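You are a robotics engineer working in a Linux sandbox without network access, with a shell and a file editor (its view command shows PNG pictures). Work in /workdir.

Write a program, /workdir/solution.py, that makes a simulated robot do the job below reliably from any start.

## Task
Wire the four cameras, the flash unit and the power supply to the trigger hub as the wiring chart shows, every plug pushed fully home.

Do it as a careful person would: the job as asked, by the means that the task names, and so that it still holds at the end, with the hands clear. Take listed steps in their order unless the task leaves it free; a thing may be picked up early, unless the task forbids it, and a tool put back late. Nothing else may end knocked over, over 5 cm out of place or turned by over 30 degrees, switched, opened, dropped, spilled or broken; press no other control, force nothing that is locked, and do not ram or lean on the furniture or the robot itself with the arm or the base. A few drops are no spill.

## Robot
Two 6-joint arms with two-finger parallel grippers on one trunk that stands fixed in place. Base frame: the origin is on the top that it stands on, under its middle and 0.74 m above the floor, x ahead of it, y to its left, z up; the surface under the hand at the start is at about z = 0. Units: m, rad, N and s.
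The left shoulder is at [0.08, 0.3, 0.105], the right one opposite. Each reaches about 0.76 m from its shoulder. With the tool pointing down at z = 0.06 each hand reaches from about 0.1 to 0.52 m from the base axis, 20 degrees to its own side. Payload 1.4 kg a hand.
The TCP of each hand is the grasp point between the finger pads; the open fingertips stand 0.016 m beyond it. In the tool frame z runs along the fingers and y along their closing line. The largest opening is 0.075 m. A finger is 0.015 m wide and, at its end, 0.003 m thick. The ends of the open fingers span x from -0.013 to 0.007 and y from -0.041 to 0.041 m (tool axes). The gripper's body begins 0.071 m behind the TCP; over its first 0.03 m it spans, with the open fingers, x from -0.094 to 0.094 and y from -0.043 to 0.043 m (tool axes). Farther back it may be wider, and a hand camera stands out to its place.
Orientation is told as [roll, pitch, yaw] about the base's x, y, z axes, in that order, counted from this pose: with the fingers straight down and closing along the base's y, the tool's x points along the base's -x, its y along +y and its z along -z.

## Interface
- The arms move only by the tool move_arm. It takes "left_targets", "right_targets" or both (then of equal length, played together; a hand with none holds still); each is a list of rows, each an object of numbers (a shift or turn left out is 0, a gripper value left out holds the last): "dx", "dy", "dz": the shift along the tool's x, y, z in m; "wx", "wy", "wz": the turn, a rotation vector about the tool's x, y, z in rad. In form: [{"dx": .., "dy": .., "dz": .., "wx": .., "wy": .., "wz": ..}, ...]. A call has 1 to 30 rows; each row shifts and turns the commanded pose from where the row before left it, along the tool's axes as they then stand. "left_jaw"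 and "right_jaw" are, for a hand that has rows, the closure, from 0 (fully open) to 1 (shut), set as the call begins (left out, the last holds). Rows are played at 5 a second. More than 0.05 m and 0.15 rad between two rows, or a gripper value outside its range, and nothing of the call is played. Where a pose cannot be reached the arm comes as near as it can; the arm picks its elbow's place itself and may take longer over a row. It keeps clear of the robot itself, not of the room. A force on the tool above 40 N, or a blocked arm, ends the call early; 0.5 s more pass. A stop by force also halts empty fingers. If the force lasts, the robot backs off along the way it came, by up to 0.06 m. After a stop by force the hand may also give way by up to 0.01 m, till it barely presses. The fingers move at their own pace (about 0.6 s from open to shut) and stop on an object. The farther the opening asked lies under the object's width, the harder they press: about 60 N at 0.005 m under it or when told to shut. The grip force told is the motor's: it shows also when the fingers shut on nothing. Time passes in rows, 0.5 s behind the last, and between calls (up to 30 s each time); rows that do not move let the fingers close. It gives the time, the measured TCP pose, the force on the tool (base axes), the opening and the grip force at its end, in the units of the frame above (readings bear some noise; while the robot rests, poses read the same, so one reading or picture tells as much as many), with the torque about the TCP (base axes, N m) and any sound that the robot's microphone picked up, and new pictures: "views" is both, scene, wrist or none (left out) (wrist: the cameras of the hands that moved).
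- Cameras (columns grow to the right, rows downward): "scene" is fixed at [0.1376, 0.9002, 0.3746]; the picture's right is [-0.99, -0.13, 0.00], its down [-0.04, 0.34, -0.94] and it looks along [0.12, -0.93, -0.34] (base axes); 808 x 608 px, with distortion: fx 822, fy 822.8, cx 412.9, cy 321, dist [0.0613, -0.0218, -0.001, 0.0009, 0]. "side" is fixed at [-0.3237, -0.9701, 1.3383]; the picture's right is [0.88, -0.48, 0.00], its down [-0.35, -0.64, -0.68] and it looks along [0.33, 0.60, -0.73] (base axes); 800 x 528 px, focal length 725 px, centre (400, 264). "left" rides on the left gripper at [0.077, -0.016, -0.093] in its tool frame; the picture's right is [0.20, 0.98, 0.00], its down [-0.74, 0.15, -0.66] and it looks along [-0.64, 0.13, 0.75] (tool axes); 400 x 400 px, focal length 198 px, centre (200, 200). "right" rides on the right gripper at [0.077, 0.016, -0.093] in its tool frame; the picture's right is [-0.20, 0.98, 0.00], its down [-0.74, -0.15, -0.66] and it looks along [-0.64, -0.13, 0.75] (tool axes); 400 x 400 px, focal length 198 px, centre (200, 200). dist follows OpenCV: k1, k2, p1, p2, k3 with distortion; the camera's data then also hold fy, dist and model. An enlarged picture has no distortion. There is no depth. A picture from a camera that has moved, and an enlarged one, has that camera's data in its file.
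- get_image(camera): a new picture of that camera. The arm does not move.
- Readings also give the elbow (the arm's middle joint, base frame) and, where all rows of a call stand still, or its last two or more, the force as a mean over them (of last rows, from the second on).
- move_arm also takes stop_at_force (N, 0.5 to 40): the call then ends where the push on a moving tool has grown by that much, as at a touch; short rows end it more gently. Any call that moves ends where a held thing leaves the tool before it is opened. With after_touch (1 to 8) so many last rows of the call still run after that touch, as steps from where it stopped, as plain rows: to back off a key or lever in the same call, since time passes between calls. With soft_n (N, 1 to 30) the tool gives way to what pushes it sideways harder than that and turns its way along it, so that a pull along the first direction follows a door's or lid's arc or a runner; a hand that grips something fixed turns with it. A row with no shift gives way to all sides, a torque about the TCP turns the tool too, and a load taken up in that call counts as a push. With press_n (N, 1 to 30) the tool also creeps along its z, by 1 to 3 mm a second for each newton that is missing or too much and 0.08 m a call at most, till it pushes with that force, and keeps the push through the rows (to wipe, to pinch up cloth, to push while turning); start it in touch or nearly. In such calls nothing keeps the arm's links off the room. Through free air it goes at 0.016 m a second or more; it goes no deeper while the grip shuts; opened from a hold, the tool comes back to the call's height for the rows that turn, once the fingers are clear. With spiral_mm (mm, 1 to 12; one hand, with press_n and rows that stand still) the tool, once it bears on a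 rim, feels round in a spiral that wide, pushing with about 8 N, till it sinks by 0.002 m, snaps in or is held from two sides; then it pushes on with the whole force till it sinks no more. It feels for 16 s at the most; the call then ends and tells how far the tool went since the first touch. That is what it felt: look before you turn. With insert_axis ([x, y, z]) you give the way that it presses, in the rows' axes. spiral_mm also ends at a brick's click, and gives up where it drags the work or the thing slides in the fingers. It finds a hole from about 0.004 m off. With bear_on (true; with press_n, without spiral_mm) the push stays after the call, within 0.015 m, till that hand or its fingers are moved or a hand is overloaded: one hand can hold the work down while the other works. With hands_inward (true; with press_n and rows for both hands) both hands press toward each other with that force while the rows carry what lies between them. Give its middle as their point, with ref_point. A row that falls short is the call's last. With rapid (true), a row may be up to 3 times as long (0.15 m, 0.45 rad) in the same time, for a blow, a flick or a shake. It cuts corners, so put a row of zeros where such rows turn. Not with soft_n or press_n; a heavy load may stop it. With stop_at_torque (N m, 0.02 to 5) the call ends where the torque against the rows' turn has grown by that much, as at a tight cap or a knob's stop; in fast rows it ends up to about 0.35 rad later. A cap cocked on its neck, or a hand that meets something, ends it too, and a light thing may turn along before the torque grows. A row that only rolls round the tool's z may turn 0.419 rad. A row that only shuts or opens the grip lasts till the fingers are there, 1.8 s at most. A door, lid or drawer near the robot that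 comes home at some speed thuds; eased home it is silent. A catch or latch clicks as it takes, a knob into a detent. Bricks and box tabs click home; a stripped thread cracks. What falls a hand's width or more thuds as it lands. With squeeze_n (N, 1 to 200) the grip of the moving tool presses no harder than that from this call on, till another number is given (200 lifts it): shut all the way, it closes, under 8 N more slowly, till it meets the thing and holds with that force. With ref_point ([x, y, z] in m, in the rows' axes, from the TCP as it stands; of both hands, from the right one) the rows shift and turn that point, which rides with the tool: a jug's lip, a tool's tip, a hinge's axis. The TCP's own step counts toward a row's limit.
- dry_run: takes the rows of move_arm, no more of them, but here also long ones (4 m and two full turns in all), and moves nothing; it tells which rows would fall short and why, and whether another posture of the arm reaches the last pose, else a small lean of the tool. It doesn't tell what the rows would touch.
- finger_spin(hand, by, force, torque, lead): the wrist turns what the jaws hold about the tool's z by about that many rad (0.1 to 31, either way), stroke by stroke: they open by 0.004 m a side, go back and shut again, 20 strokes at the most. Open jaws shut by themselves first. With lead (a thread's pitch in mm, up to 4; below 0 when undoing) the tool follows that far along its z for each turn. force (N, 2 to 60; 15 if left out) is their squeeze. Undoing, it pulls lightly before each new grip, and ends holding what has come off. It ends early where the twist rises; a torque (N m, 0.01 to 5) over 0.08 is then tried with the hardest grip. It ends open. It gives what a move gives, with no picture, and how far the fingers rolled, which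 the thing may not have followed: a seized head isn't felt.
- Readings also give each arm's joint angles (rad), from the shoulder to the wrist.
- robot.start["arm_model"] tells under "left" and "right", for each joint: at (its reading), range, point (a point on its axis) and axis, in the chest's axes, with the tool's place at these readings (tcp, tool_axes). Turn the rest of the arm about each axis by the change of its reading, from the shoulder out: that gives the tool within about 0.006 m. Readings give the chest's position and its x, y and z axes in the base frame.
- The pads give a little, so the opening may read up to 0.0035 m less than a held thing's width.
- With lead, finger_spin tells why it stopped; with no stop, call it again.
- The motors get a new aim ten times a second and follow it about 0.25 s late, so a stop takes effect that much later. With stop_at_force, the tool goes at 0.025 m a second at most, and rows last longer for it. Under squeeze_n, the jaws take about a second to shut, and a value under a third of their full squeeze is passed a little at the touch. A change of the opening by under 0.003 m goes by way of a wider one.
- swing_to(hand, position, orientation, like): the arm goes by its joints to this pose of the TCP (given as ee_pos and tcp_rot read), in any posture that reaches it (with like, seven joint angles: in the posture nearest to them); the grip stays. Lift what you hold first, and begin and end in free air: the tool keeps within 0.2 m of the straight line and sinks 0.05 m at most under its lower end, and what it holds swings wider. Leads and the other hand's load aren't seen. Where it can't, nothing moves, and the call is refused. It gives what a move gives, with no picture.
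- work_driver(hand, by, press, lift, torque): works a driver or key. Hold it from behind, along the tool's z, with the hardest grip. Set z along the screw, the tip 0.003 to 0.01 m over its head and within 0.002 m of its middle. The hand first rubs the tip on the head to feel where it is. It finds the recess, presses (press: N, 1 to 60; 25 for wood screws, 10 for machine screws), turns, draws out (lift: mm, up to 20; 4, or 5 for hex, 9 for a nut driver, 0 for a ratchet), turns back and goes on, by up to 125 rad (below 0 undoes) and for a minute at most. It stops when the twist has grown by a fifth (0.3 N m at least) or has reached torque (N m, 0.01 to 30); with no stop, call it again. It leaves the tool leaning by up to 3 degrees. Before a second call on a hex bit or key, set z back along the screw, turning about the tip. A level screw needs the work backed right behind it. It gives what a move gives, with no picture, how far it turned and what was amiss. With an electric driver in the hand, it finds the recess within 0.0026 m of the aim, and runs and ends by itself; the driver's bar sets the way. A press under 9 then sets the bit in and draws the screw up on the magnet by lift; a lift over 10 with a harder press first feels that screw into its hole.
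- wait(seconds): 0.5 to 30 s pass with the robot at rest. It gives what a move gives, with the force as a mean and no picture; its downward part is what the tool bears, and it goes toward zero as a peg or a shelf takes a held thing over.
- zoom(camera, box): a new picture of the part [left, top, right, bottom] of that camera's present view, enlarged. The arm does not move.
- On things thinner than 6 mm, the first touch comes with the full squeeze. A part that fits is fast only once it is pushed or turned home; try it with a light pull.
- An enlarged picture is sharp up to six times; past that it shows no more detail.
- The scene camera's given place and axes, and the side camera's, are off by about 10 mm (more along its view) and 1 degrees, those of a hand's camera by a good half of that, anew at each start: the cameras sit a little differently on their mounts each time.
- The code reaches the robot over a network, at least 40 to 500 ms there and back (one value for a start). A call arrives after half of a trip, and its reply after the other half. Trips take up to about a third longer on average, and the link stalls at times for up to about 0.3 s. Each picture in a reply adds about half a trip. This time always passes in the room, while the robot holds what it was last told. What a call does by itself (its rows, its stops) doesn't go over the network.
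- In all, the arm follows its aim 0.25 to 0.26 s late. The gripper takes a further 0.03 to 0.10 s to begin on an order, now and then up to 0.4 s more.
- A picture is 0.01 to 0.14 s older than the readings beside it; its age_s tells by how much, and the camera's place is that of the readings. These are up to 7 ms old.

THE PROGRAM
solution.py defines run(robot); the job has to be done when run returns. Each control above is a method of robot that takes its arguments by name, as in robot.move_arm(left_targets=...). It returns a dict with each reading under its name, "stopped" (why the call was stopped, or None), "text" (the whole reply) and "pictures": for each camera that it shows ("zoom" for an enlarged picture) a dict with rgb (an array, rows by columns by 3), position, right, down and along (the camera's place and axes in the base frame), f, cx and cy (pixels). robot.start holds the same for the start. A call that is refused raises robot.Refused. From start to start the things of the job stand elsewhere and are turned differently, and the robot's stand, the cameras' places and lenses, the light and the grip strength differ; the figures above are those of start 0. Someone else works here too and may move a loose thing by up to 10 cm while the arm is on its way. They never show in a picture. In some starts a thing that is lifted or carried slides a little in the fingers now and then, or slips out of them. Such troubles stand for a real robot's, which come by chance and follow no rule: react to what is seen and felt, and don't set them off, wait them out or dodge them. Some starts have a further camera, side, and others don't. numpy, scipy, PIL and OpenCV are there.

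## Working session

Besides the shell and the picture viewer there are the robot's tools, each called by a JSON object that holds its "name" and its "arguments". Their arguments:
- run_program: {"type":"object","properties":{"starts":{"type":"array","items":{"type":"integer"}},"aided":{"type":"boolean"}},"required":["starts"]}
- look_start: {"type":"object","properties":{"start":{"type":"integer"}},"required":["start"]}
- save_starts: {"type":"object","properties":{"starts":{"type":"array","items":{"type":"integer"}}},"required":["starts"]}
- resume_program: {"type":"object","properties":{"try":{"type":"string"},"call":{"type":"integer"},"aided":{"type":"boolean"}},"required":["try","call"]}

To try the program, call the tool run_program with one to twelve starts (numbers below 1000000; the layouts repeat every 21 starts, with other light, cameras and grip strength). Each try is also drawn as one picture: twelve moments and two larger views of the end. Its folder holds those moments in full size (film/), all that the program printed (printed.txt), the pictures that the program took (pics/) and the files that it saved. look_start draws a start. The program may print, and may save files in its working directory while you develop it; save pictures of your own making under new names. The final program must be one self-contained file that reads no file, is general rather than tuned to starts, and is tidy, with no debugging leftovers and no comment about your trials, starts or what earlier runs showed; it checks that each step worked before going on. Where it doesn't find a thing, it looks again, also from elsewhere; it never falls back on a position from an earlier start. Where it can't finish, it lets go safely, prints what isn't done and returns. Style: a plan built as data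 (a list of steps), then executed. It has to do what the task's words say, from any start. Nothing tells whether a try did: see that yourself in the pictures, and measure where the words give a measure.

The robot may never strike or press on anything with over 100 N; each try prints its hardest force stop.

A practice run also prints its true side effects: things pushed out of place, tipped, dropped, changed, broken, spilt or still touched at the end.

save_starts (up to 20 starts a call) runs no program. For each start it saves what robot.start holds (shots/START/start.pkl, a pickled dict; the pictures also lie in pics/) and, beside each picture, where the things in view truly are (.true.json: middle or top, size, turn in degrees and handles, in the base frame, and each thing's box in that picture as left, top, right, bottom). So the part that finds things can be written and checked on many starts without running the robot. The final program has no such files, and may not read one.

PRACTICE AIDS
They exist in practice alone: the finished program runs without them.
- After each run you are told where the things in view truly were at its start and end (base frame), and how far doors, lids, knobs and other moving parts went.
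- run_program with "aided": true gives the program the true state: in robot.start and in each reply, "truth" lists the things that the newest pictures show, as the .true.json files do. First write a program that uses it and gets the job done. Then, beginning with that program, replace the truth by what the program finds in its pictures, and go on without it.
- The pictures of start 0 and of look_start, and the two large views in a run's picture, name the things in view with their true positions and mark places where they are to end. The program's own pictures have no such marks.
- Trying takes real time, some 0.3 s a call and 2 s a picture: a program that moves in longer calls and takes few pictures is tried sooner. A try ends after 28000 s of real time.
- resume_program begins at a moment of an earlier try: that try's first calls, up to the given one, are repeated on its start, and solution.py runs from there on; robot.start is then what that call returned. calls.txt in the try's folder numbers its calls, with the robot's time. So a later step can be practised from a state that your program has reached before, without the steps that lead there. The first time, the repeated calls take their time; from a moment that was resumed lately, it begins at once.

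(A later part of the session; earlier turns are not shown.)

```bash
cd /workdir && cat src/g_work.py
```

```text
# ---------------------------------------------------------------- handling a plug

TRAVEL_HEIGHT, CARRY_HEIGHT, AISLE = 0.11, 0.085, -0.05
HOVER = 0.07 * UP  # from a grasp to where the hand looks at the plug
LIFT = 0.012 * UP  # enough to pass over the plugs on the table
FINGER_ROOM = 10 * MM  # by how much the fingers open wider than a plug
EMPTY = 0.3 * MM  # shut fingers read less than this with nothing between them
LIGHT_PUSH = 4  # N
FLEX = 0.28 * MM  # what the arm yields for each newton of push, unseen by its readings
SEARCH = [(0, 0), (0, 0), (0, -1.5), (0, 1.5), (1.5, 0), (-1.5, 0), (0, 0), (1.6, 1.6), (-1.6, -1.6),
          (-1.6, 1.6), (1.6, -1.6), (0, 3), (0, -3), (3, 0), (-3, 0)]  # mm left and up
SLIDES = [(0, 0, 0), (5, 0, 0), (-5, 0, 0), (0, -4, 0), (0, 4, -0.2), (0, 2, -0.3),
          (0, -4, 0.2)]  # how a plug may move in the fingers: mm ahead, mm up and its tilt
ASKEW = [(out, tilt, yaw) for out, tilt in ((1, 0), (5, 0), (5, -0.2), (7, -0.35), (8, -0.5), (8, -0.65))
         for yaw in (-0.3, -0.15, 0, 0.15, 0.3)]  # how a plug may hang in its socket: mm out, its tilt and its turn
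FIXTURES = [((0, ROW_ENDS[0], -1), (0.09, ROW_ENDS[1], 0.085)),  # the devices
            ((-0.009, ROW_ENDS[0], -1), (0.09, ROW_ENDS[1], 0.045)),  # a margin for fingers that reach the table
            ((-0.002, ROW_ENDS[0], -1), (0.09, FLASH.y + 0.035, 0.13)),  # the flash unit
            ((CHART_DEPTH - 0.03, -0.26, -1), (0.3, 0.26, 0.4))]  # the chart
PLUGGED_SIZES = np.array([(37, 9, 7), (60, 4, 7)]) * MM  # length, half width and half height: plug, stiff end of cable


@dataclass(frozen=True)
class Grasp:
    """A way to hold a plug. The fingers lean forward, which keeps them off the devices."""
    pitch: float
    back: float  # how far behind the body's front the fingers' near corners take hold
    yaw: float = 0.0

    def tool(self, kind):
        """The tool's frame in the plug's."""
        corner = (-self.back, 0, -kind.height / 2 + 1.2 * MM)
        return tool_pose(corner, (0, self.pitch, self.yaw)) @ frame(-FINGERTIP)


PLUGGING_GRASPS = [Grasp(-0.5, 0.026), Grasp(-0.6, 0.026)]
BODY_GRASPS = [Grasp(-0.5, 0.026), Grasp(-0.25, 0.022), Grasp(0, 0.02), Grasp(0, 0.008, np.pi),
               Grasp(-0.4, 0.003, np.pi)]
CABLE_GRASPS = [Grasp(pitch, back, yaw) for yaw in (0, 0.4, -0.4, 0.8, -0.8)
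                for back in (0.05, 0.063, 0.076) for pitch in (-0.5, 0)]
CABLE_GRASPS += [Grasp(-0.5, 0.09, yaw) for yaw in (0, 0.4, -0.4)]


def clearance(tool, opening, filled):
    """How far the gripper stays from the devices, the plugs that are in and the start of their cables."""
    fingers = np.linspace(*finger_sections(opening)[:, :, 1::2], 9)
    fingers = np.linspace(fingers[:, :, 0], fingers[:, :, 1], 5)
    fingers = np.linspace(fingers[:, :, :-1], fingers[:, :, 1:], 7).reshape(-1, 3)
    body = list(itertools.product(np.linspace(-0.094, 0.094, 9), np.linspace(-0.043, 0.043, 5), [-0.071]))
    points = apply(tool, np.r_[fingers, body])
    boxes = FIXTURES + [(socket.place - size, socket.place + size * (0, 1, 1))
                        for socket in filled for size in PLUGGED_SIZES]
    return min(np.maximum(low - points, points - high).max(axis=1).min() for low, high in boxes)


def room_to_take(kind, pose, filled, grasp=PLUGGING_GRASPS[0]):
    return clearance(pose @ grasp.tool(kind), kind.width + FINGER_ROOM, filled)


def gap(points, others):
    """How near two sets of points come to each other, seen from above."""
    return np.linalg.norm(points[:, None, :2] - others[:, :2], axis=2).min(initial=1)


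def side_steps(tool, reach, cables, margin, goal):
    """Shifts back and across from a grasp, the best first, at which fingers and plug miss the hanging cables.

    reach is how far the plug stands out ahead of the fingers. There are none if no cable is near.
    """
    ahead, corner = np.cross(tool[:3, 1], UP), apply(tool, FINGERTIP)
    spine = corner + np.outer(np.linspace(0, reach, 12), ahead)
    if gap(spine, cables) > margin + 0.012:
        return []
    # Fingers that slide in from behind would shove a cable that crosses there against the plug.
    crossed_behind = gap(corner - np.outer(np.linspace(0.008, 0.035, 10), ahead), cables) < 0.004
    onward = unit(goal[:3, 3] - tool[:3, 3])

    def cost(step):
        back, across = step
        return (0.1 * np.linalg.norm(back) + 0.2 * np.linalg.norm(across) - 0.1 * across @ onward
                - min(gap(spine + back + across, cables), margin))

    return sorted(itertools.product(np.outer([0] if crossed_behind else np.arange(0, 0.065, 0.005), -ahead),
                                    np.outer(np.linspace(-0.021, 0.021, 15), tool[:3, 1])), key=cost)


def above(pose, height):
    return shifted(pose, max(height - pose[2, 3], 0) * UP)


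def path(start, goal, height):
    """Poses that lead up, along in front of the devices, and down to the goal."""
    ends = above(start, height), above(goal, height)
    aisle = [shifted(end, min(AISLE - end[0, 3], 0) * AHEAD) for end in ends]
    return [ends[0], *aisle, ends[1], goal]


@dataclass
class Seat:
    """How a plug and the hand stood when the plug had been pushed home."""
    worker: object
    tool: np.ndarray
    plug: np.ndarray
    fit: float = 0.0  # how well the plug showed there; 0 as long as it has only been felt

    def matches(self, pose, fit):
        """Whether a plug that is seen at this pose is still home."""
        least = max(self.plug[0, 3] - 1.1 * MM, -1.3 * MM) if self.fit else -2.5 * MM
        tilt = turn_vector(inverse(self.plug) @ pose)[1]
        return pose[0, 3] > least and max(abs(heading(pose)), abs(tilt)) < 0.044 and fit > max(0.7 * self.fit, 0.45)


class Worker:
    """A hand that takes plugs from the table and pushes them home."""

    def __init__(self, hand):
        self.hand = hand
        self.kind = None
        self.held = None  # the held plug's frame in the tool's
        self.depth = 0.0  # the x at which this hand has felt the devices' faces

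    def look(self, pose, half=42):
        """An enlarged picture of a plug's surroundings."""
        return mask_fingers(self.hand.close_up(apply(pose, -BODY / 2 * AHEAD), half), self.hand.opening)

    def hover(self, kind, tool):
        """Go, ready to close on a plug, to above this pose."""
        self.kind = kind
        self.hand.settle(*path(self.hand.pose, shifted(tool, HOVER), TRAVEL_HEIGHT), opening=kind.width + FINGER_ROOM)

    # ------------------------------------------------------------ taking

    def find(self, plug, grasp):
        """Look from close above for a loose plug. Gives its pose, or None, and the view."""
        self.hover(plug.kind, level(plug.pose) @ grasp.tool(plug.kind))
        view = self.look(plug.pose, 45)
        return find_plug(view, plug), view

    def part_cables(self, pose, tool, back, across):
        """Come down clear of the hanging cables and push them off the plug, first sideways and then ahead."""
        hand, width = self.hand, self.kind.width + FINGER_ROOM
        top = apply(pose, plug_parts(self.kind)[0])[:, 2].max()
        back = unit(back) * max(np.linalg.norm(back) - 0.02, 0)  # the fingers are shorter than a plug
        over = shifted(tool, back + (top + 0.003 - apply(tool, FINGERTIP)[2]) * UP)
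        hand.grip(0)
        hand.glide(shifted(tool, HOVER + back + across), shifted(over, across), over, step=0.01)
        say('   parted', np.linalg.norm(back) * 1000, across * 1000, (hand.pose[:3, 3] - over[:3, 3]) * 1000, hand.force)  #DBG
        if back.any():
            hand.grip(width + 0.006)
            hand.move(shifted(tool, back + 0.005 * UP), shifted(tool, 0.005 * UP), step=0.008)
        hand.grip(width)

    def take(self, pose, grasp, side_step, crossed, leeway):
        """Close the fingers on the plug below the hand and lift it, by way of a side step if there is one.

        leeway is by how much the fingers may be stopped above their place.
        """
        hand, tool = self.hand, grasp.tool(self.kind)

        def resting(pose):
            """The level pose that is as high as the plug where the fingers hold it."""
            rise = np.clip(-0.02 * pose[2, 0], self.kind.height / 2 - 0.0015 - pose[2, 3], 0.005)
            return shifted(level(pose), rise * UP)

        if side_step:
            self.part_cables(pose, resting(pose) @ tool, *side_step)
        beyond = np.zeros(3)
        for _ in range(3):
            goal = resting(pose) @ tool
            hand.glide(shifted(goal, beyond), step=0.02)
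            beyond = np.clip(beyond + 0.8 * (goal - hand.pose)[:3, 3], -0.005, 0.005)
            view = self.look(pose)
            seen, fit = fit_plug([view], self.kind, pose, (0.002, 0.002, 0.0015, 0.1, 0.04, 0.06))
            pose = seen if fit > 0.3 else pose
            off = (inverse(resting(pose)) @ hand.pose @ inverse(tool))[:3, 3]
            say('   down', off * 1000, 'z', round(pose[2, 3] * 1000, 1), round(fit, 2), hand.force, beyond * 1000); keep('down', view, self.kind, seen)  #DBG
            if np.linalg.norm(off * (1, 0.6, 1)) < 0.0025:
                break
        else:
            if np.any(np.abs(off) > (0.008, 0.008, 0.0055)) or off[2] > leeway:
                raise Trouble("something is in the fingers' way")
        self.held = inverse(tool) @ frame(-off * (1, 0, 1))
        hand.grip(0)
        say('   closed', round(hand.opening * 1000, 1), hand.force)  #DBG
        if hand.opening > self.kind.width + 0.5 * MM:
            self.take_higher()
        if not EMPTY < hand.opening < self.kind.width + 0.5 * MM:
            raise Trouble("the fingers did not get hold of the plug alone")
        self.lift(resting(pose), side_step, crossed)

    def lift(self, pose, side_step, crossed):
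        """Lift the held plug from a pose. One that is crossed by a cable is first drawn out from under it."""
        back, across = side_step or np.zeros((2, 3))
        drawn, shifts = -0.035 * pose[:3, 0], [LIFT]
        tool = pose @ inverse(self.held)
        if crossed and np.linalg.norm(back) < 0.03 and self.hand.can_reach([shifted(tool, drawn + 0.2 * LIFT)]):
            back, shifts = drawn, [drawn + 0.2 * LIFT, drawn + LIFT]
            say('   DRAWN', bool(side_step))  #DBG
        if side_step:
            shifts += [back + LIFT, back + across + LIFT + min(AISLE - self.tip[0] - back[0], 0) * AHEAD]
        self.hand.move(*(shifted(tool, shift) for shift in shifts), step=0.01)

    def take_higher(self):
        """Close the fingers again, over a cable that lies beside the plug."""
        hand = self.hand
        plug = hand.pose @ self.held
        hand.grip(hand.opening + 0.006)
        hand.glide(shifted(hand.pose, 0.005 * UP))
        self.held = inverse(hand.pose) @ plug
        hand.grip(0)
        say('   closed higher', round(hand.opening * 1000, 1), hand.force)  #DBG

    def holds(self, width):
        return abs(self.hand.opening - width + 1.2 * MM) < 1.3 * MM

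    def slide(self, view=None):
        """By how much a view shows the plug to have moved in the fingers."""
        view = view or self.look(self.hand.pose @ self.held)
        fits = [fit_plug([view], self.kind, view.tool @ self.held @ nudge([x * MM, 0, z * MM, 0, tilt, 0]),
                         (0.002, 0.0004, 0.002, 0.015, 0.05, 0.01)) for x, z, tilt in SLIDES]
        pose, fit = max(fits, key=lambda option: option[1] + 0.1 * (option is fits[0]))
        say('   held', show(inverse(view.tool @ self.held) @ pose), [round(f[1], 2) for f in fits]); keep('held', view, self.kind, pose)  #DBG
        return inverse(view.tool @ self.held) @ pose

    def measure_held(self, view=None):
        """Find out how the plug sits in the fingers."""
        def size(slide):
            return np.linalg.norm(slide[:3, 3]) + 0.015 * np.linalg.norm(turn_vector(slide))

        if not self.holds(self.kind.width):
            raise Trouble("the fingers do not hold the plug by its sides")
        slide, higher = self.slide(view), shifted(self.hand.pose, 0.015 * UP)
        if size(slide) > 0.0022 and self.hand.route([higher]):  # edges behind the plug may have misled the fit
            self.hand.move(higher, step=0.01)
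            slide = min(slide, self.slide(), key=size)
            say('   SECOND look', show(slide))  #DBG
        self.held = self.held @ slide

    def carry(self, pose):
        """Bring the held plug to a pose."""
        self.hand.move(*path(self.hand.pose, pose @ inverse(self.held), CARRY_HEIGHT), step=0.025)

    def lay_down(self, pose):
        """Bring the lifted plug to a pose on the table near by."""
        goal = shifted(pose, 0.002 * UP) @ inverse(self.held)
        self.hand.move(shifted(goal, LIFT), goal, step=0.012)

    def put_back(self, lifted):
        """Take the plug, if it is still held, back down to where the hand had just lifted it."""
        if self.hand.opening > EMPTY:
            way = path(self.hand.pose, lifted, CARRY_HEIGHT) if self.hand.pose[2, 3] > 0.035 else []
            self.hand.move(*way, shifted(lifted, -0.8 * LIFT), step=0.025)

    def lay_flat(self, first_side, filled):
        """Tip a lifted plug that stood on its narrow side so far that it falls flat when it is let go."""
        plug = self.hand.pose @ self.held
        for side in (first_side, -first_side):
            goals = [shifted(plug, height * UP) @ frame(rotation=turn(roll * side * AHEAD)) @ inverse(self.held)
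                     for height, roll in ((0.013, 0), (0.013, 0.8), (0, 0.8))]
            if clearance(goals[-1], 0.03, filled) > 0.002 and self.hand.can_reach(goals):
                self.hand.move(*goals, step=0.012)
                return True
        return False

    def let_go(self):
        """Open the fingers a little and draw them back."""
        hand, self.held = self.hand, None
        hand.grip(min(hand.opening + FINGER_ROOM, 0.035))
        hand.move(shifted(hand.pose, -0.03 * hand.pose[:3, 2]), step=0.02)

    # ------------------------------------------------------------ plugging in

    def tool_at(self, tip):
        """The tool's pose at which the held plug points straight at the row with its tip there."""
        return frame(tip - self.kind.tip * AHEAD) @ inverse(self.held)

    @property
    def tip(self):
        return apply(self.hand.pose @ self.held, self.kind.tip * AHEAD)

    def check_hold(self, socket, view=None):
        self.measure_held(view)
        if clearance(frame(socket.place) @ inverse(self.held), self.hand.opening, ()) < 0.0005:
            raise Trouble("the plug sits too deep in the fingers")

    def sight(self, socket):
        """Look at a socket over the held plug. Gives the eye's place and the ray, 1 long in x."""
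        hand, place = self.hand, socket.place + self.depth * AHEAD
        eye = (inverse(self.held) @ hand.chain.mount)[:3, 3] - self.kind.tip * AHEAD
        over = np.array([-0.010 - self.kind.tip, 0, 0.015]) - eye
        hand.settle(self.tool_at(place - eye - over * (0.012 - eye[0]) / over[0]), step=0.02, laden=True)
        view = self.look(hand.pose @ self.held @ frame(0.01 * AHEAD), 36)
        self.check_hold(socket, view)
        pitch = 0.1 * MM
        steps = np.arange(-140, 141) * pitch
        points = grid(socket.place, np.outer(steps, UP), np.outer(steps, LEFT))
        likeness, shown = socket_likeness(view, points, socket.kind, pitch)
        best = peak(likeness * np.exp(-np.sum((points - socket.place) ** 2, axis=2) / 0.009 ** 2))
        say('   socket', (points[best] - socket.place) * 1000, round(float(likeness[best]), 2), round(float(shown[best]), 2)); keep('socket', view, socket, points[best])  #DBG
        ray = (points[best] if likeness[best] > 0.3 else socket.place) - view.eye
        return view.eye, ray / ray[0]

    def line_up(self, tip):
        for _ in range(3):
            self.hand.settle(self.tool_at(tip), step=0.005, laden=True)
            say('   line up', (self.tip - tip) * 1000)  #DBG
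            if np.linalg.norm((self.tip - tip)[1:]) < 1.0 * MM:
                break

    def press(self, aim, force):
        """Give the plug a short push, from an aim at which it just touches. Tells how deep its tip then is."""
        newton = self.hand.lean(AHEAD, apply(self.held, self.kind.tip * AHEAD))
        rise = np.linspace(LIGHT_PUSH, force, int((force - LIGHT_PUSH) / 3) + 2)
        self.hand.play([aim + push * newton for push in (*rise, *rise[::-1])])
        say('     F', force, self.tip * 1000, self.hand.force, self.hand.snapped)  #DBG
        return self.tip[0] - LIGHT_PUSH * FLEX

    def push(self, place):
        """Push the plug at this place of the face. Tells whether it snapped home."""
        hand, point = self.hand, apply(self.held, self.kind.tip * AHEAD)
        self.line_up(place - 0.005 * AHEAD)
        newton = hand.lean(AHEAD, point)
        way = hand.plan([self.tool_at(place + 0.0015 * AHEAD)], step=0.0013)
        hand.snapped = False
        hand.play(hand.shiver(way + [way[-1] + push * newton for push in np.linspace(0.5, 2.5, 5)], point))
        say('   touch', (self.tip - place) * 1000, hand.force, hand.snapped)  #DBG
        touched = self.press(way[-1], LIGHT_PUSH + 1)
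        if self.press(way[-1], 13) < touched + 1.2 * MM and not hand.snapped:
            self.depth = touched
        else:
            with contextlib.suppress(Trouble):  # a hard push may be ended as a blocked arm
                for force in (18, 22, 26, 28, 30):
                    if not hand.snapped:
                        self.press(way[-1], force)
        if hand.snapped:
            return True
        for pull in (0, 4, 8, 14, 20):
            hand.ramp(way[0] - pull * newton)
            if self.tip[0] < self.depth - 0.001:
                break
        return False

    def plug_in(self, socket):
        """Carry the held plug to its socket and push it home."""
        self.check_hold(socket)
        self.carry(frame(socket.place - (self.kind.tip + 0.03) * AHEAD))
        self.check_hold(socket)
        for number, (left, up) in enumerate(SEARCH):
            if number % 3 == 0:
                eye, ray = self.sight(socket)
            say('  try', number, left, up, 'depth', round(self.depth * 1000, 1))  #DBG
            if self.push(eye + ray * (self.depth - eye[0]) + (0, left * MM, up * MM)):
                self.hand.ramp(self.hand.angles)
                say('  HOME', socket.name, 'after', number + 1)  #DBG
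                return Seat(self, self.hand.pose, self.hand.pose @ self.held)
        raise Trouble(f"the plug did not go into {socket.name}")

    # ------------------------------------------------------------ checking

    def see_seat(self, kind, seat):
        """The pose of a plug in its socket, and how well that fits."""
        self.hover(kind, seat.tool)
        view, loose = self.look(seat.plug, 36), 0.0003 if seat.fit else 0.002
        pose, fit = fit_plug([view], kind, seat.plug, (0.002, 0.002, loose, 0.03, 0.05, 0.06))
        if fit < 0.8 or not seat.matches(pose, fit):
            say('   first seat', show(inverse(seat.plug) @ pose), round(fit, 2))  #DBG
            guesses = [seat.plug @ nudge([0, 0, 0, 0, tilt, yaw]) @ frame(-out * MM * AHEAD) for out, tilt, yaw in ASKEW]
            other = max((fit_plug([view], kind, guess, (0.002, 0.001, 0.001, 0.05, 0.1, 0.08)) for guess in guesses),
                        key=lambda option: option[1])
            pose, fit = other if other[1] > fit + 0.08 else (pose, fit)
        say('   seat', seat.plug[:3, 3] * 1000, show(inverse(seat.plug) @ pose), round(seat.fit, 2), round(fit, 2)); keep('seat', view, kind, pose)  #DBG
        return pose, fit

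    def press_again(self, seat, pose):
        """Straighten the plug below the hand, which is seen at this pose, and push it home.

        One that only dangles by its tip is laid on the table instead. Tells whether the plug is in.
        """
        hand, moved, pinch = self.hand, difference(pose, seat.plug), frame(-0.02 * AHEAD)
        self.held, hand.snapped = inverse(seat.tool) @ seat.plug, False
        turned = turn(np.clip(moved[3:], (0, -0.15, -0.4), (0, 0.05, 0.4))) @ seat.plug[:3, :3]
        tool = frame((pose @ pinch)[:3, 3], turned) @ inverse(self.held @ pinch)
        hand.settle(shifted(tool, 0.03 * UP), tool, step=0.02)
        hand.grip(0)
        say('   regrip', moved[:3] * 1000, np.degrees(moved[3:]), round(hand.opening * 1000, 1))  #DBG
        if not self.holds(self.kind.width):
            return False
        if moved[4] < -0.25:
            down = (0.012 - apply(tool, FINGERTIP)[2]) * UP
            hand.move(shifted(tool, -0.03 * AHEAD), shifted(tool, down - 0.045 * AHEAD), step=0.012)
            say('   TAKEN down')  #DBG
            return False
        hand.move(shifted(seat.tool, min(moved[0], 0) * AHEAD), step=0.002)
        aim = hand.angles_at(seat.tool)
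        with contextlib.suppress(Trouble):  # a hard push may be ended as a blocked arm
            for force in (12, 19, 24, 29):
                self.press(aim, force)
                if hand.snapped or (force >= 19 and hand.pose[0, 3] > seat.tool[0, 3] - 1 * MM):
                    break
        hand.ramp(hand.angles)
        say('   PRESSED again', (hand.pose[:3, 3] - seat.tool[:3, 3]) * 1000, hand.snapped)  #DBG
        if hand.pose[0, 3] < seat.tool[0, 3] - 2 * MM and not hand.snapped:
            raise Trouble("the plug did not go home again")
        return True
```

```bash
cd /workdir && cat src/h_job.py
```

```text
# ---------------------------------------------------------------- the job

# Poses of the left hand in the base frame; the right hand's are their mirror images.
ROW_LOOKS = [((0.33, 0.34, 0.13), (0, -0.25, -0.35)), ((0.31, 0.26, 0.09), (0, -0.45, 0.25)),
             ((0.30, 0.20, 0.20), (0, -0.40, -0.45)), ((0.33, 0.14, 0.09), (0.2, -0.45, 0)),
             ((0.30, 0.06, 0.13), (-0.2, -0.3, 0.5)), ((0.32, 0.0, 0.09), (0, -0.45, -0.5))]
TABLE_LOOKS = [((0.28, 0.03, 0.13), (0, 0, -1.4)), ((0.28, 0.15, 0.15), (0, 0, -1.4)),
               ((0.28, 0.28, 0.15), (0, 0, -1.4)), ((0.28, 0.41, 0.15), (0, 0, -1.3))]
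PARKED = ((0.30, 0.38, 0.15), (0, 0, -0.3))
OTHER_LOOKS = [(0, 0, 0), (0.04, 0.04, -0.01), (-0.02, -0.04, -0.02), (0.03, 0.09, 0)]  # shifts for looking again
CHART_LOOKS = [tool_pose((-0.11, y, 0.23), (0, -0.7, 0)) for y in (0.14, 0.07)]  # in the row's frame
FINGER_BOX = (100, 80, 300, 280)
TABLE_AREA = ((-0.34, -0.62), (0.09, 0.62))
DROOP = ((-0.17, -0.145, -0.075, -0.045), (0.003, 0.010, 0.043, SOCKET_HEIGHT))  # x and z along a plugged-in cable


def station(hand, look, shift=0):
    """The true pose of a hand that is sent to a look."""
    position, angles = look
    mirror = np.array([1, hand.side, 1])
    pose = tool_pose((np.array(position) + shift) * mirror, np.array(angles) * mirror * hand.side)
    return hand.chain.true_pose(hand.chain.solve(pose, hand.chain.home))


class Wire:
    """A connection that the chart asks for. Seen from above, its cable will hang as half an ellipse."""

    def __init__(self, name, device, port):
        self.name, self.kind, self.port = name, port.kind, port
        self.sockets = sorted((device, port), key=lambda socket: -socket.y)
        self.middle = np.array([-BODY - RELIEF, (device.y + port.y) / 2])
        half = abs(device.y - port.y) / 2
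        self.axes = np.array([np.sqrt(2 * (CABLE_LENGTH / np.pi) ** 2 - half ** 2), half])
        turns = np.linspace(0, np.pi, 70)
        self.loop = self.middle + self.axes * np.c_[-np.sin(turns), np.cos(turns)]

    def course(self, filled):
        """Points along which the lead hangs when these sockets are filled."""
        ends = [socket.y for socket in self.sockets if socket in filled]
        straight = np.arange(0, BODY + RELIEF if len(ends) == 2 else 0.11, 0.005)
        points = np.array([(-x, y) for y in ends for x in straight]).reshape(-1, 2)
        points = np.r_[points, self.loop] if len(ends) == 2 else points
        return np.c_[points, np.interp(points[:, 0], *DROOP)]

    def blocks(self, plug):
        """Whether this wire's plugs leave the fingers no room to take a loose one."""
        return room_to_take(plug.kind, plug.pose, self.sockets) < min(0.003, room_to_take(plug.kind, plug.pose, ()))

    def strain(self, other):
        """From 0 on, how taut this wire's cable and another's would be if they were hooked together."""
        return max(np.ptp([socket.y for socket in self.sockets + other.sockets]) - 0.3, 0) / 0.025

    def hindrance(self, plug):
        """How much harder this wire makes it to take a loose plug."""
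        inside = np.linalg.norm((plug.middle[:2] - self.middle) / self.axes) < 1
        return (3 * self.blocks(plug) + covered(plug.pose, self.course(self.sockets))
                + covered(plug.pose, self.loop[self.loop[:, 0] < -0.12]) + 0.15 * inside)


def covered(pose, cables):
    """From 1 for a plug right under cables to 0 for one well away from them."""
    return np.exp(-(gap(apply(pose, np.outer(np.linspace(-0.045, 0.005, 8), AHEAD)), cables) / 0.022) ** 2)


def buried(pose, cables):
    """Whether cables come down on a plug, so that the fingers cannot get under them."""
    return gap(apply(pose, np.outer(np.linspace(-BODY, 0, 8), AHEAD)), cables[cables[:, 2] < 0.03]) < 0.01


def pairings(items):
    """Every way to split an even number of items into pairs."""
    if not items:
        yield []
    for k in range(1, len(items)):
        for rest in pairings(items[1:k] + items[k + 1:]):
            yield [(items[0], items[k]), *rest]


@dataclass
class Lead:
    """A lead as it was first found on the table."""
    plugs: list  # from left to right
    trail: np.ndarray

    def overlaps(self, other):
        """Whether this lead's cable runs into the other's loop, so that the two may be hooked together."""
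        loop = other.trail.astype(np.float32)
        return max(cv2.pointPolygonTest(loop, point.tolist(), True) for point in self.trail) > 0.004


def pair_up(table, plugs):
    """Sort plugs of one kind into leads, by their cables and by how they lie."""
    plugs = sorted(plugs, key=lambda plug: -plug.middle[1])
    arrivals = [table.follow(plug, plugs) for plug in plugs]
    costs, trails = {}, {}
    for i, j in itertools.combinations(range(len(plugs)), 2):
        (forth, trail), (back, other_trail) = arrivals[i][j], arrivals[j][i]
        beside = inverse(plugs[i].pose) @ plugs[j].pose
        unusual = np.hypot(beside[0, 3], abs(beside[1, 3]) - 0.068)
        costs[i, j] = min((forth + back) / 2, 25) + min(unusual / 0.004, 8)
        trails[i, j] = trail if forth < back else other_trail
    say('  pairing', sorted(round(float(sum(costs[pair] for pair in pairs)), 1) for pairs in pairings(list(range(len(plugs)))))[:3])  #DBG
    best = min(pairings(list(range(len(plugs)))), key=lambda pairs: sum(costs[pair] for pair in pairs))
    return [Lead([plugs[i], plugs[j]], trails[i, j]) for i, j in best]


def find_leads(table):
    """All the leads on the table."""
    leads = []
    for kind in KINDS:
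        count = sum(socket.kind is kind for socket in SOCKETS)
        plugs = table.plugs(kind)[:count]
        if len(plugs) < count:
            raise Trouble(f"a {kind.name} plug is not to be seen")
        leads += pair_up(table, plugs)
    return leads


def best_order(wires, leads):
    """The wires with a lead for each, so that few loose plugs get covered by cables and no cable is drawn taut."""
    covers = np.array([[sum(map(wire.hindrance, lead.plugs)) for lead in leads] for wire in wires])
    drag = np.array([[((wire.middle[1] - np.mean([plug.middle[1] for plug in lead.plugs])) / 0.1) ** 2
                      if lead.plugs[0].kind is wire.kind else np.inf for lead in leads] for wire in wires])
    numbers = np.arange(len(wires))
    orders = np.array(list(itertools.permutations(numbers)))
    earlier, later = np.triu_indices(len(wires), 1)
    options = []
    for choice in orders[np.isfinite(drag[numbers, orders].sum(axis=1))]:
        costs = covers[orders[:, earlier], choice[orders[:, later]]].sum(axis=1)
        strain = sum(wires[i].strain(wires[j]) for i, j in zip(earlier, later)
                     if leads[choice[i]].overlaps(leads[choice[j]]))
        options.append((costs.min() + drag[numbers, choice].sum() + strain, orders[costs.argmin()], choice))
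    _, order, choice = min(options, key=lambda option: option[0])
    say('order', round(_, 2), [(wires[i].name.split()[1], round(leads[choice[i]].plugs[0].middle[1] * 1000)) for i in order])  #DBG
    return {wires[i]: leads[choice[i]] for i in order}


def apart(pose, other):
    """How far a plug's middle moves from one pose to the other, with something added for its turn."""
    middles = apply(pose, -BODY / 2 * AHEAD), apply(other, -BODY / 2 * AHEAD)
    return np.linalg.norm(middles[0] - middles[1]) + 0.02 * abs(wrap(heading(pose) - heading(other)))


def mismatch(plug, found):
    """How unlikely it is that something found on the table is this plug."""
    moved = apart(plug.pose, found.pose)
    return (min(moved / 0.005, 2.5) + (moved / 0.07) ** 2) * (1 if plug.seen else 0.3) + 20 * max(0.75 - found.score, 0)


class Job:
    """The steps of the job. Each tells whether it is done or has to be run again."""

    def __init__(self, robot):
        self.hands = [Hand(robot, name) for name in ("left", "right")]
        self.workers = [Worker(hand) for hand in self.hands]
        self.gripper = {}  # for each hand, a full view in which its open gripper is marked
        self.wires = []
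        self.hooked = set()  # wires whose leads overlap though they go to opposite sides of the hub
        self.loose = {}  # the plug on the table for each socket that is empty
        self.filled = {}  # the seat of the plug in each other socket
        self.table, self.table_changed = None, False
        self.doubted = []  # where a closer look showed no plug

    def cables(self, filled):
        return np.concatenate([wire.course(filled) for wire in self.wires])

    # ------------------------------------------------------------ looking

    def park(self, hand):
        if hand.route([above(hand.pose, TRAVEL_HEIGHT), station(hand, PARKED)]) is None:
            hand.ramp(hand.last_high)
        hand.move(above(hand.pose, TRAVEL_HEIGHT))
        hand.move(station(hand, PARKED), opening=FULL_OPENING)

    def look_at_chart(self, hand):
        """Views that have the chart's labels between the open fingers."""
        views = []
        for goal in CHART_LOOKS:
            if hand.can_reach([goal]):
                hand.move(goal)
                views.append(mask_gripper(hand.view(), self.gripper[hand]))
        keep('chart', views)  #DBG
        self.park(hand)
        return views

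    def survey(self, attempt):
        """Calibrate the hands, find the sockets and read the chart."""
        views, close, tips, table = [], [], {}, []
        for hand in self.hands:
            full, zoomed = [], []
            hand.chain.world = np.eye(4)
            hand.move(station(hand, ((0.33, 0.3, 0.14), (0, 0, 0))), opening=FULL_OPENING)
            for look in ROW_LOOKS + TABLE_LOOKS:
                hand.settle(station(hand, look, OTHER_LOOKS[attempt]))
                full.append(hand.view())
                zoomed.append(hand.view(FINGER_BOX))
            self.park(hand)
            full[0].free = (~ndimage.binary_dilation(gripper_silhouette(full), iterations=3)).astype(np.float32)
            self.gripper[hand] = full[0]
            tips[hand.chain] = fingertip_rays(zoomed)
            close += zoomed[:len(ROW_LOOKS)]
            table += full[len(ROW_LOOKS):]
            views += [mask_gripper(view, full[0]) for view in full + zoomed[:len(ROW_LOOKS)]]
        keep('survey', views, list(tips.values()))  #DBG
        find_row(Calibration(views, tips), close)
        for view in self.gripper.values():
            mask_fingers(view, FULL_OPENING)
        sockets = camera_sockets(views)
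        views += self.look_at_chart(self.hands[0])
        wires = [Wire("the power supply", SUPPLY, HUB_POWER), Wire("the flash unit", FLASH, HUB_FLASH)]
        wires += [Wire(f"the {colour} camera", sockets[colour], port)
                  for colour, port in zip(chart_order(views), HUB_PORTS)]
        self.table = TableMap(table, *TABLE_AREA)
        leads = best_order(wires, find_leads(self.table))
        self.wires = list(leads)
        self.hooked = {wire for one, other in itertools.combinations(wires, 2) for wire in (one, other)
                       if one.strain(other) > 0 and leads[one].overlaps(leads[other])}
        say('hooked', [wire.name for wire in self.hooked])  #DBG
        self.loose = {socket: plug for wire, lead in leads.items() for socket, plug in zip(wire.sockets, lead.plugs)}
        keep('table', table, self.table, list(self.loose.values())); say('leads', [(round(s.y * 1000), *np.round(p.middle[:2] * 1000).astype(int).tolist(), round(np.degrees(heading(p.pose))), round(p.score, 2)) for s, p in self.loose.items()])  #DBG
        return True

    def scan(self, attempt):
        """Look the table over again, unless nothing has changed since the last time."""
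        if not self.table_changed:
            return
        views = []
        for hand in self.hands:
            for look in reversed(TABLE_LOOKS):
                goal = station(hand, look, OTHER_LOOKS[attempt // 2 % len(OTHER_LOOKS)])
                hand.move(above(hand.pose, TRAVEL_HEIGHT), goal, opening=FULL_OPENING)
                views.append(mask_gripper(hand.view(), self.gripper[hand]))
            self.park(hand)
        self.track(views)

    def track(self, views):
        """Find the loose plugs again, and tell which is which by where each lay before."""
        self.table, self.table_changed = TableMap(views, *TABLE_AREA), False
        for kind in KINDS:
            known = [plug for plug in self.loose.values() if plug.kind is kind]
            hints = [(plug, 1.15) for plug in known] + [(plug, 0.65) for plug in self.doubted if plug.kind is kind]
            found = self.table.plugs(kind, hints=hints)[:len(known) + 3] if known else []
            costs = [[mismatch(plug, other) for other in found] + [8 if plug.seen else 12] * len(known) for plug in known]
            for i, j in zip(*linear_sum_assignment(np.reshape(costs, (len(known), len(found) + len(known))))):
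                if j < len(found):
                    known[i].pose, known[i].score, known[i].seen = found[j].pose, found[j].score, True
                if j >= len(found) or costs[i][j] > 3: say('   match', kind.name, known[i].middle * 1000, j < len(found), round(costs[i][j], 1))  #DBG
        keep('table', views, self.table, list(self.loose.values())); say('leads', [(round(s.y * 1000), *np.round(p.middle[:2] * 1000).astype(int).tolist(), round(np.degrees(heading(p.pose))), round(p.score, 2)) for s, p in self.loose.items()])  #DBG

    # ------------------------------------------------------------ choosing

    def begins_at_hub(self, wire):
        """Whether a lead's end for the hub goes in first, lest the other end drag it into a hook."""
        return (wire in self.hooked
                and np.sign(wire.port.y) * (wire.port.y - self.loose[wire.port].middle[1]) < 0.045)

    def next_sockets(self, wire):
        """The sockets with which a wire can go on, the better one first.

        A plug that is carried past its partner would turn the lead over.
        """
        empty = [socket for socket in wire.sockets if socket in self.loose]
        if len(empty) == 1:
            return empty
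        if self.begins_at_hub(wire):
            return [wire.port]
        outward, cost = {}, {}
        for side, socket, other in zip((1, -1), empty, empty[::-1]):
            plug, partner = self.loose[socket], self.loose[other]
            awkward = ((room_to_take(plug.kind, plug.pose, self.filled) < 0.002)
                       + 0.5 * (room_to_take(partner.kind, partner.pose, [socket]) < 0.004)
                       + 0.6 * covered(partner.pose, wire.course([socket])))
            outward[socket] = side * (socket.y - plug.middle[1])
            cost[socket] = abs(outward[socket] - 0.06) + max(-outward[socket], 0) + 0.2 * awkward
        return [socket for socket in sorted(empty, key=cost.get) if outward[socket] >= min(-0.02, max(outward.values()))]

    def can_bring(self, worker, grasp, plug, goal, room=0.002):
        """Whether a hand can take a plug in this way and bring it to a goal."""
        start, end = level(plug.pose) @ grasp.tool(plug.kind), goal @ grasp.tool(plug.kind)
        if (room_to_take(plug.kind, level(plug.pose), self.filled, grasp) < room
                or clearance(end, plug.kind.width, ()) < 0.004):
            return False
        to_socket = path(start, end, CARRY_HEIGHT) + [shifted(end, HOVER)]
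        onward = to_socket if end[2, 3] > 0.035 else [shifted(end, LIFT), end]
        return worker.hand.can_reach(path(worker.hand.pose, start, TRAVEL_HEIGHT) + onward)

    def way(self, plug, goal, grasps):
        """The first hand and grasp with which a plug can be brought to a goal, or None.

        Grasps that have failed on this plug come last.
        """
        middle = apply(inverse(self.hands[0].chain.world), (plug.middle + goal[:3, 3]) / 2)
        workers = sorted(self.workers, key=lambda worker: -worker.hand.side * middle[1])
        return next(((worker, grasp) for grasp in sorted(grasps, key=plug.failed.count) for worker in workers
                     if self.can_bring(worker, grasp, plug, goal)), None)

    def rest(self, socket, middle):
        """How far beside its lead's other end a socket's plug lies there, and which way its cable will turn it."""
        plug = self.loose[socket]
        partner = next(other for wire in self.wires if socket in wire.sockets for other in wire.sockets if other != socket)
        side = np.sign(socket.y - partner.y)
        if partner in self.loose:
            return (side * (middle - self.loose[partner].middle)[1],
                    heading(plug.pose) + 5 * (middle - plug.middle) @ level(plug.pose)[:3, 1])
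        beside = side * (middle[1] - partner.y)
        return beside, side * np.clip(4.9 * beside - 9.6 * middle[0] - 0.8, -0.3, 1.6)

    def better_spots(self, socket, coming):
        """Poses near that of a socket's plug from which it will be easy to take in its turn, the best first.

        coming are further sockets that will be filled before it.
        """
        plug, spots = self.loose[socket], []
        earlier = itertools.takewhile(lambda wire: socket not in wire.sockets, self.wires)
        filled_then = {*self.filled, *coming, *(other for wire in earlier for other in wire.sockets)}
        cables, cables_then = self.cables(self.filled), self.cables(filled_then)
        others = np.reshape([other.middle for other in self.loose.values() if other is not plug], (-1, 3))
        clutter = ndimage.uniform_filter(sum(self.table.lying.values()), 25)
        for x, y in itertools.product(np.arange(-0.22, -0.055, 0.0125), np.arange(-0.1, 0.11, 0.0125)):
            middle = np.array([x, np.clip(plug.middle[1], -0.35, 0.35) + y, plug.kind.height / 2])
            shift = middle - plug.middle
            beside, angle = self.rest(socket, middle)
            pose, sprung = plug_pose(middle, np.clip(angle, -0.8, 0.8)), plug_pose(middle - 0.3 * shift, angle)
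            trail = plug.middle + np.outer(np.linspace(0.3, 1, 12), shift)
            crossing = max(min(gap(plug.middle[None], cables), 0.015) - gap(trail, cables), 0)
            cost = (np.linalg.norm(shift) / 0.05 + 0.5 * abs(angle) + crossing / 0.003 + covered(sprung, cables_then)
                    + max(0.06 - beside, 0, beside - 0.24) / 0.02 + 3 * self.table.at(clutter, middle[None])[0]
                    + 4 * np.exp(-(gap(trail, others) / 0.035) ** 2))
            if np.linalg.norm(shift) > 0.025:
                spots.append((cost, pose, sprung))
        doubtful = []
        for _, pose, sprung in sorted(spots, key=lambda spot: spot[0]):
            if all(room_to_take(plug.kind, end, filled_then) > 0.006 for end in (pose, sprung)):
                if (not any(buried(end, cables_then) for end in (pose, sprung))
                        and self.way(Plug(plug.kind, sprung), frame(socket.place), PLUGGING_GRASPS)):
                    yield pose
                else:
                    doubtful.append(pose)
        yield from doubtful

    # ------------------------------------------------------------ doing

    def side_step(self, hand, grasp, plug, goal, view, attempt):
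        """The best side step that a hand can make in taking a plug, or None if it needs none."""
        tool = level(plug.pose) @ grasp.tool(plug.kind)
        reach = grasp.back + plug.kind.tip if goal[2, 3] > 0.035 else 0.02
        cables = np.concatenate([cable_as_seen(view, plug, wire.kind, wire.course(self.filled)) for wire in self.wires])
        for back, across in side_steps(tool, reach, cables, 0.016 + 0.004 * (attempt % 4), goal):
            start = shifted(tool, back + across)
            if np.allclose(start, tool) or (clearance(start, plug.kind.width, self.filled) > 0
                                            and hand.can_reach([shifted(start, HOVER), start, tool])):
                return back, across
        return None

    def take(self, worker, grasp, plug, goal, attempt):
        """Take a loose plug, if a closer look shows it as it seemed to lie."""
        expected, self.table_changed = plug.pose, True
        pose, view = worker.find(plug, grasp)
        if pose is None or min(self.loose.values(), key=lambda other: apart(other.pose, pose)) is not plug:
            self.doubted = self.doubted[-2:] + [Plug(plug.kind, expected)]
            plug.seen = False
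            raise Trouble("the plug is no longer where it was seen")
        plug.pose = pose
        if apart(pose, expected) > 0.02 or not self.can_bring(worker, grasp, plug, goal, room=0.001):
            self.table_changed = False
            raise Trouble("the plug lies otherwise than it seemed")
        plug.seen, self.doubted = False, []
        side_step = self.side_step(worker.hand, grasp, plug, goal, view, attempt)
        # A cable on which the fingers stand would be carried to the socket with the plug.
        leeway = 2 * MM if side_step and goal[2, 3] > 0.035 and len(plug.failed) < 3 else np.inf
        # A cable that hangs over the plug shows farther ahead than it is.
        beyond = 0.04 if gap(plug.middle[None], self.cables(self.filled)) < 0.05 else 0.003
        try:
            worker.take(pose, grasp, side_step, cable_on_nose(view, plug, beyond), leeway)
        except Trouble:
            plug.failed += (grasp,)
            raise

    def rearrange(self, socket, grasps, coming=()):
        """Move a socket's plug to where it is easier to take."""
        plug = self.loose[socket]
        for goal in itertools.islice(self.better_spots(socket, coming), 0, 24, 4):
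            way = self.way(plug, goal, grasps)
            if way:
                worker, grasp = way
                say('RELAY', plug.kind.name, plug.middle * 1000, round(np.degrees(heading(plug.pose))), '->', apply(goal, -BODY / 2 * AHEAD) * 1000, round(np.degrees(heading(goal))), worker.hand.name, grasp.pitch, grasp.back, round(grasp.yaw, 1), socket.name)  #DBG
                self.take(worker, grasp, plug, goal, 0)
                worker.lay_down(goal)
                plug.pose, plug.moves = goal, plug.moves + 1
                return
        self.table_changed = True
        raise Trouble("no hand can take the plug as it lies")

    def make_room(self, attempt, wire):
        """Move aside the other leads' plugs that this wire would block or bury."""
        self.scan(attempt)
        others = {socket: plug for socket, plug in self.loose.items() if socket not in wire.sockets}
        blocked = ([socket for socket, plug in others.items() if wire.blocks(plug)]
                   or [socket for socket, plug in others.items()
                       if plug.moves < 2 and buried(plug.pose, wire.course(wire.sockets))])
        if blocked:
            self.rearrange(blocked[attempt % len(blocked)], BODY_GRASPS + CABLE_GRASPS, wire.sockets)
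        return not blocked

    def connect(self, attempt, wire, count):
        """Plug in an end of a wire, after which so many of its two are in."""
        if sum(socket in self.filled for socket in wire.sockets) >= count:
            return True
        self.scan(attempt)
        sockets = self.next_sockets(wire)
        socket = sockets[attempt // 4 % len(sockets)]
        plug, goal = self.loose[socket], frame(socket.place)
        way = self.way(plug, goal, PLUGGING_GRASPS)
        if attempt % 4 == 3 or way is None:
            self.rearrange(socket, CABLE_GRASPS + BODY_GRASPS if attempt % 8 == 3 else BODY_GRASPS + CABLE_GRASPS)
            return False
        worker, grasp = way
        say('PLACE', plug.kind.name, plug.middle * 1000, round(np.degrees(heading(plug.pose))), '->', socket.name, worker.hand.name, grasp.pitch, round(gap(plug.middle[None], self.cables(self.filled)) * 1000))  #DBG
        self.take(worker, grasp, plug, goal, attempt)
        for end in set(wire.sockets) & set(self.loose):
            self.loose[end].seen = False
        if plug.kind is DATA and worker.holds(DATA.height) and worker.lay_flat((-1) ** attempt, self.filled):
            say('TROUBLE laid flat')  #DBG
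            return False
        lifted = worker.hand.pose
        try:
            seat = worker.plug_in(socket)
        except Trouble:
            worker.put_back(lifted)
            raise
        self.filled[socket] = seat
        del self.loose[socket]
        worker.let_go()
        self.make_sure(socket)
        return True

    def make_sure(self, socket):
        """Look at a plug that is in, and push it home again unless it stands as it should."""
        seat = self.filled[socket]
        for _ in range(3):
            pose, fit = seat.worker.see_seat(socket.kind, seat)
            if seat.matches(pose, fit):
                if not seat.fit:
                    seat.plug, seat.fit = pose, fit
                return
            pressed = seat.worker.press_again(seat, pose if fit > 0.5 else seat.plug)
            seat.worker.let_go()
            seat.fit = 0 if pressed else seat.fit
        if not pressed:
            del self.filled[socket]
            self.loose[socket] = Plug(socket.kind, frame((-0.04, socket.y, 0)), seen=False)
            self.table_changed = True
            raise Trouble(f"the plug has come out of {socket.name}")

    def inspect(self, attempt):
        """Make sure of every plug, after putting back any that has come out."""
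        if not all(self.connect(attempt, wire, count) for wire in self.wires for count in (1, 2)):
            return False
        for worker in self.workers:
            for socket in sorted(self.filled, key=lambda socket: socket.y * worker.hand.side):
                if self.filled[socket].worker is worker:
                    self.make_sure(socket)
            self.park(worker.hand)
        return True

    def clear_hands(self):
        """Let go of what is held and take both hands out of the way, if need be by way of the open table."""
        for worker in self.workers:
            hand = worker.hand
            for attempt in range(5):
                try:
                    if worker.held is not None:
                        worker.let_go()
                    if attempt:
                        hand.move(shifted(hand.pose, (np.clip(-0.1 - hand.pose[0, 3], -0.03, 0.03), 0, 0.005)))
                    if np.linalg.norm(difference(station(hand, PARKED), hand.pose)[:3]) > 0.03:
                        self.park(hand)
                    break
                except Trouble as trouble:
                    print(trouble)
                    say('TROUBLE clearing', trouble)  #DBG


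@dataclass
class Step:
    text: str
    action: object
    arguments: tuple = ()
    attempts: int = 16
    needed: bool = True


def attempt_step(job, step):
    """Run a step till it is done. Tells whether it was."""
    for attempt in range(step.attempts):
        try:
            if step.action(attempt, *step.arguments):
                return True
        except Trouble as trouble:
            print(f"{step.text}: {trouble}")
            say('TROUBLE', trouble)  #DBG
        finally:
            job.clear_hands()
    return False


def execute(job, plan):
    """Do the steps in turn. Tells whether all that are needed have been done."""
    for number, step in enumerate(plan):
        if not attempt_step(job, step) and step.needed:
            print("Not done:", "; ".join(left.text for left in plan[number:] if left.needed))
            say('NOT DONE', len(job.filled))  #DBG
            return False
    return True


def wiring_plan(job):
    """The steps for the leads, one after the other; but hooked leads get their first ends plugged in together."""
    plan, together = [], [wire for wire in job.wires if job.begins_at_hub(wire)]
    for wire in job.wires:
        for begun in together[together.index(wire):] if wire in together else [wire]:
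            plan += [Step(f"make room for the lead of {begun.name}", job.make_room, (begun,), attempts=7, needed=False),
                     Step(f"plug in one end of the lead of {begun.name}", job.connect, (begun, 1))]
        plan.append(Step(f"plug in the other end of the lead of {wire.name}", job.connect, (wire, 2)))
    return plan + [Step("make sure that every plug is still home", job.inspect)]


def run(robot):
    job = Job(robot)
    survey = Step("find the sockets, the chart and the leads, to wire the hub", job.survey, attempts=3)
    if execute(job, [survey]) and execute(job, wiring_plan(job)):
        print("All six leads are plugged in.")
```

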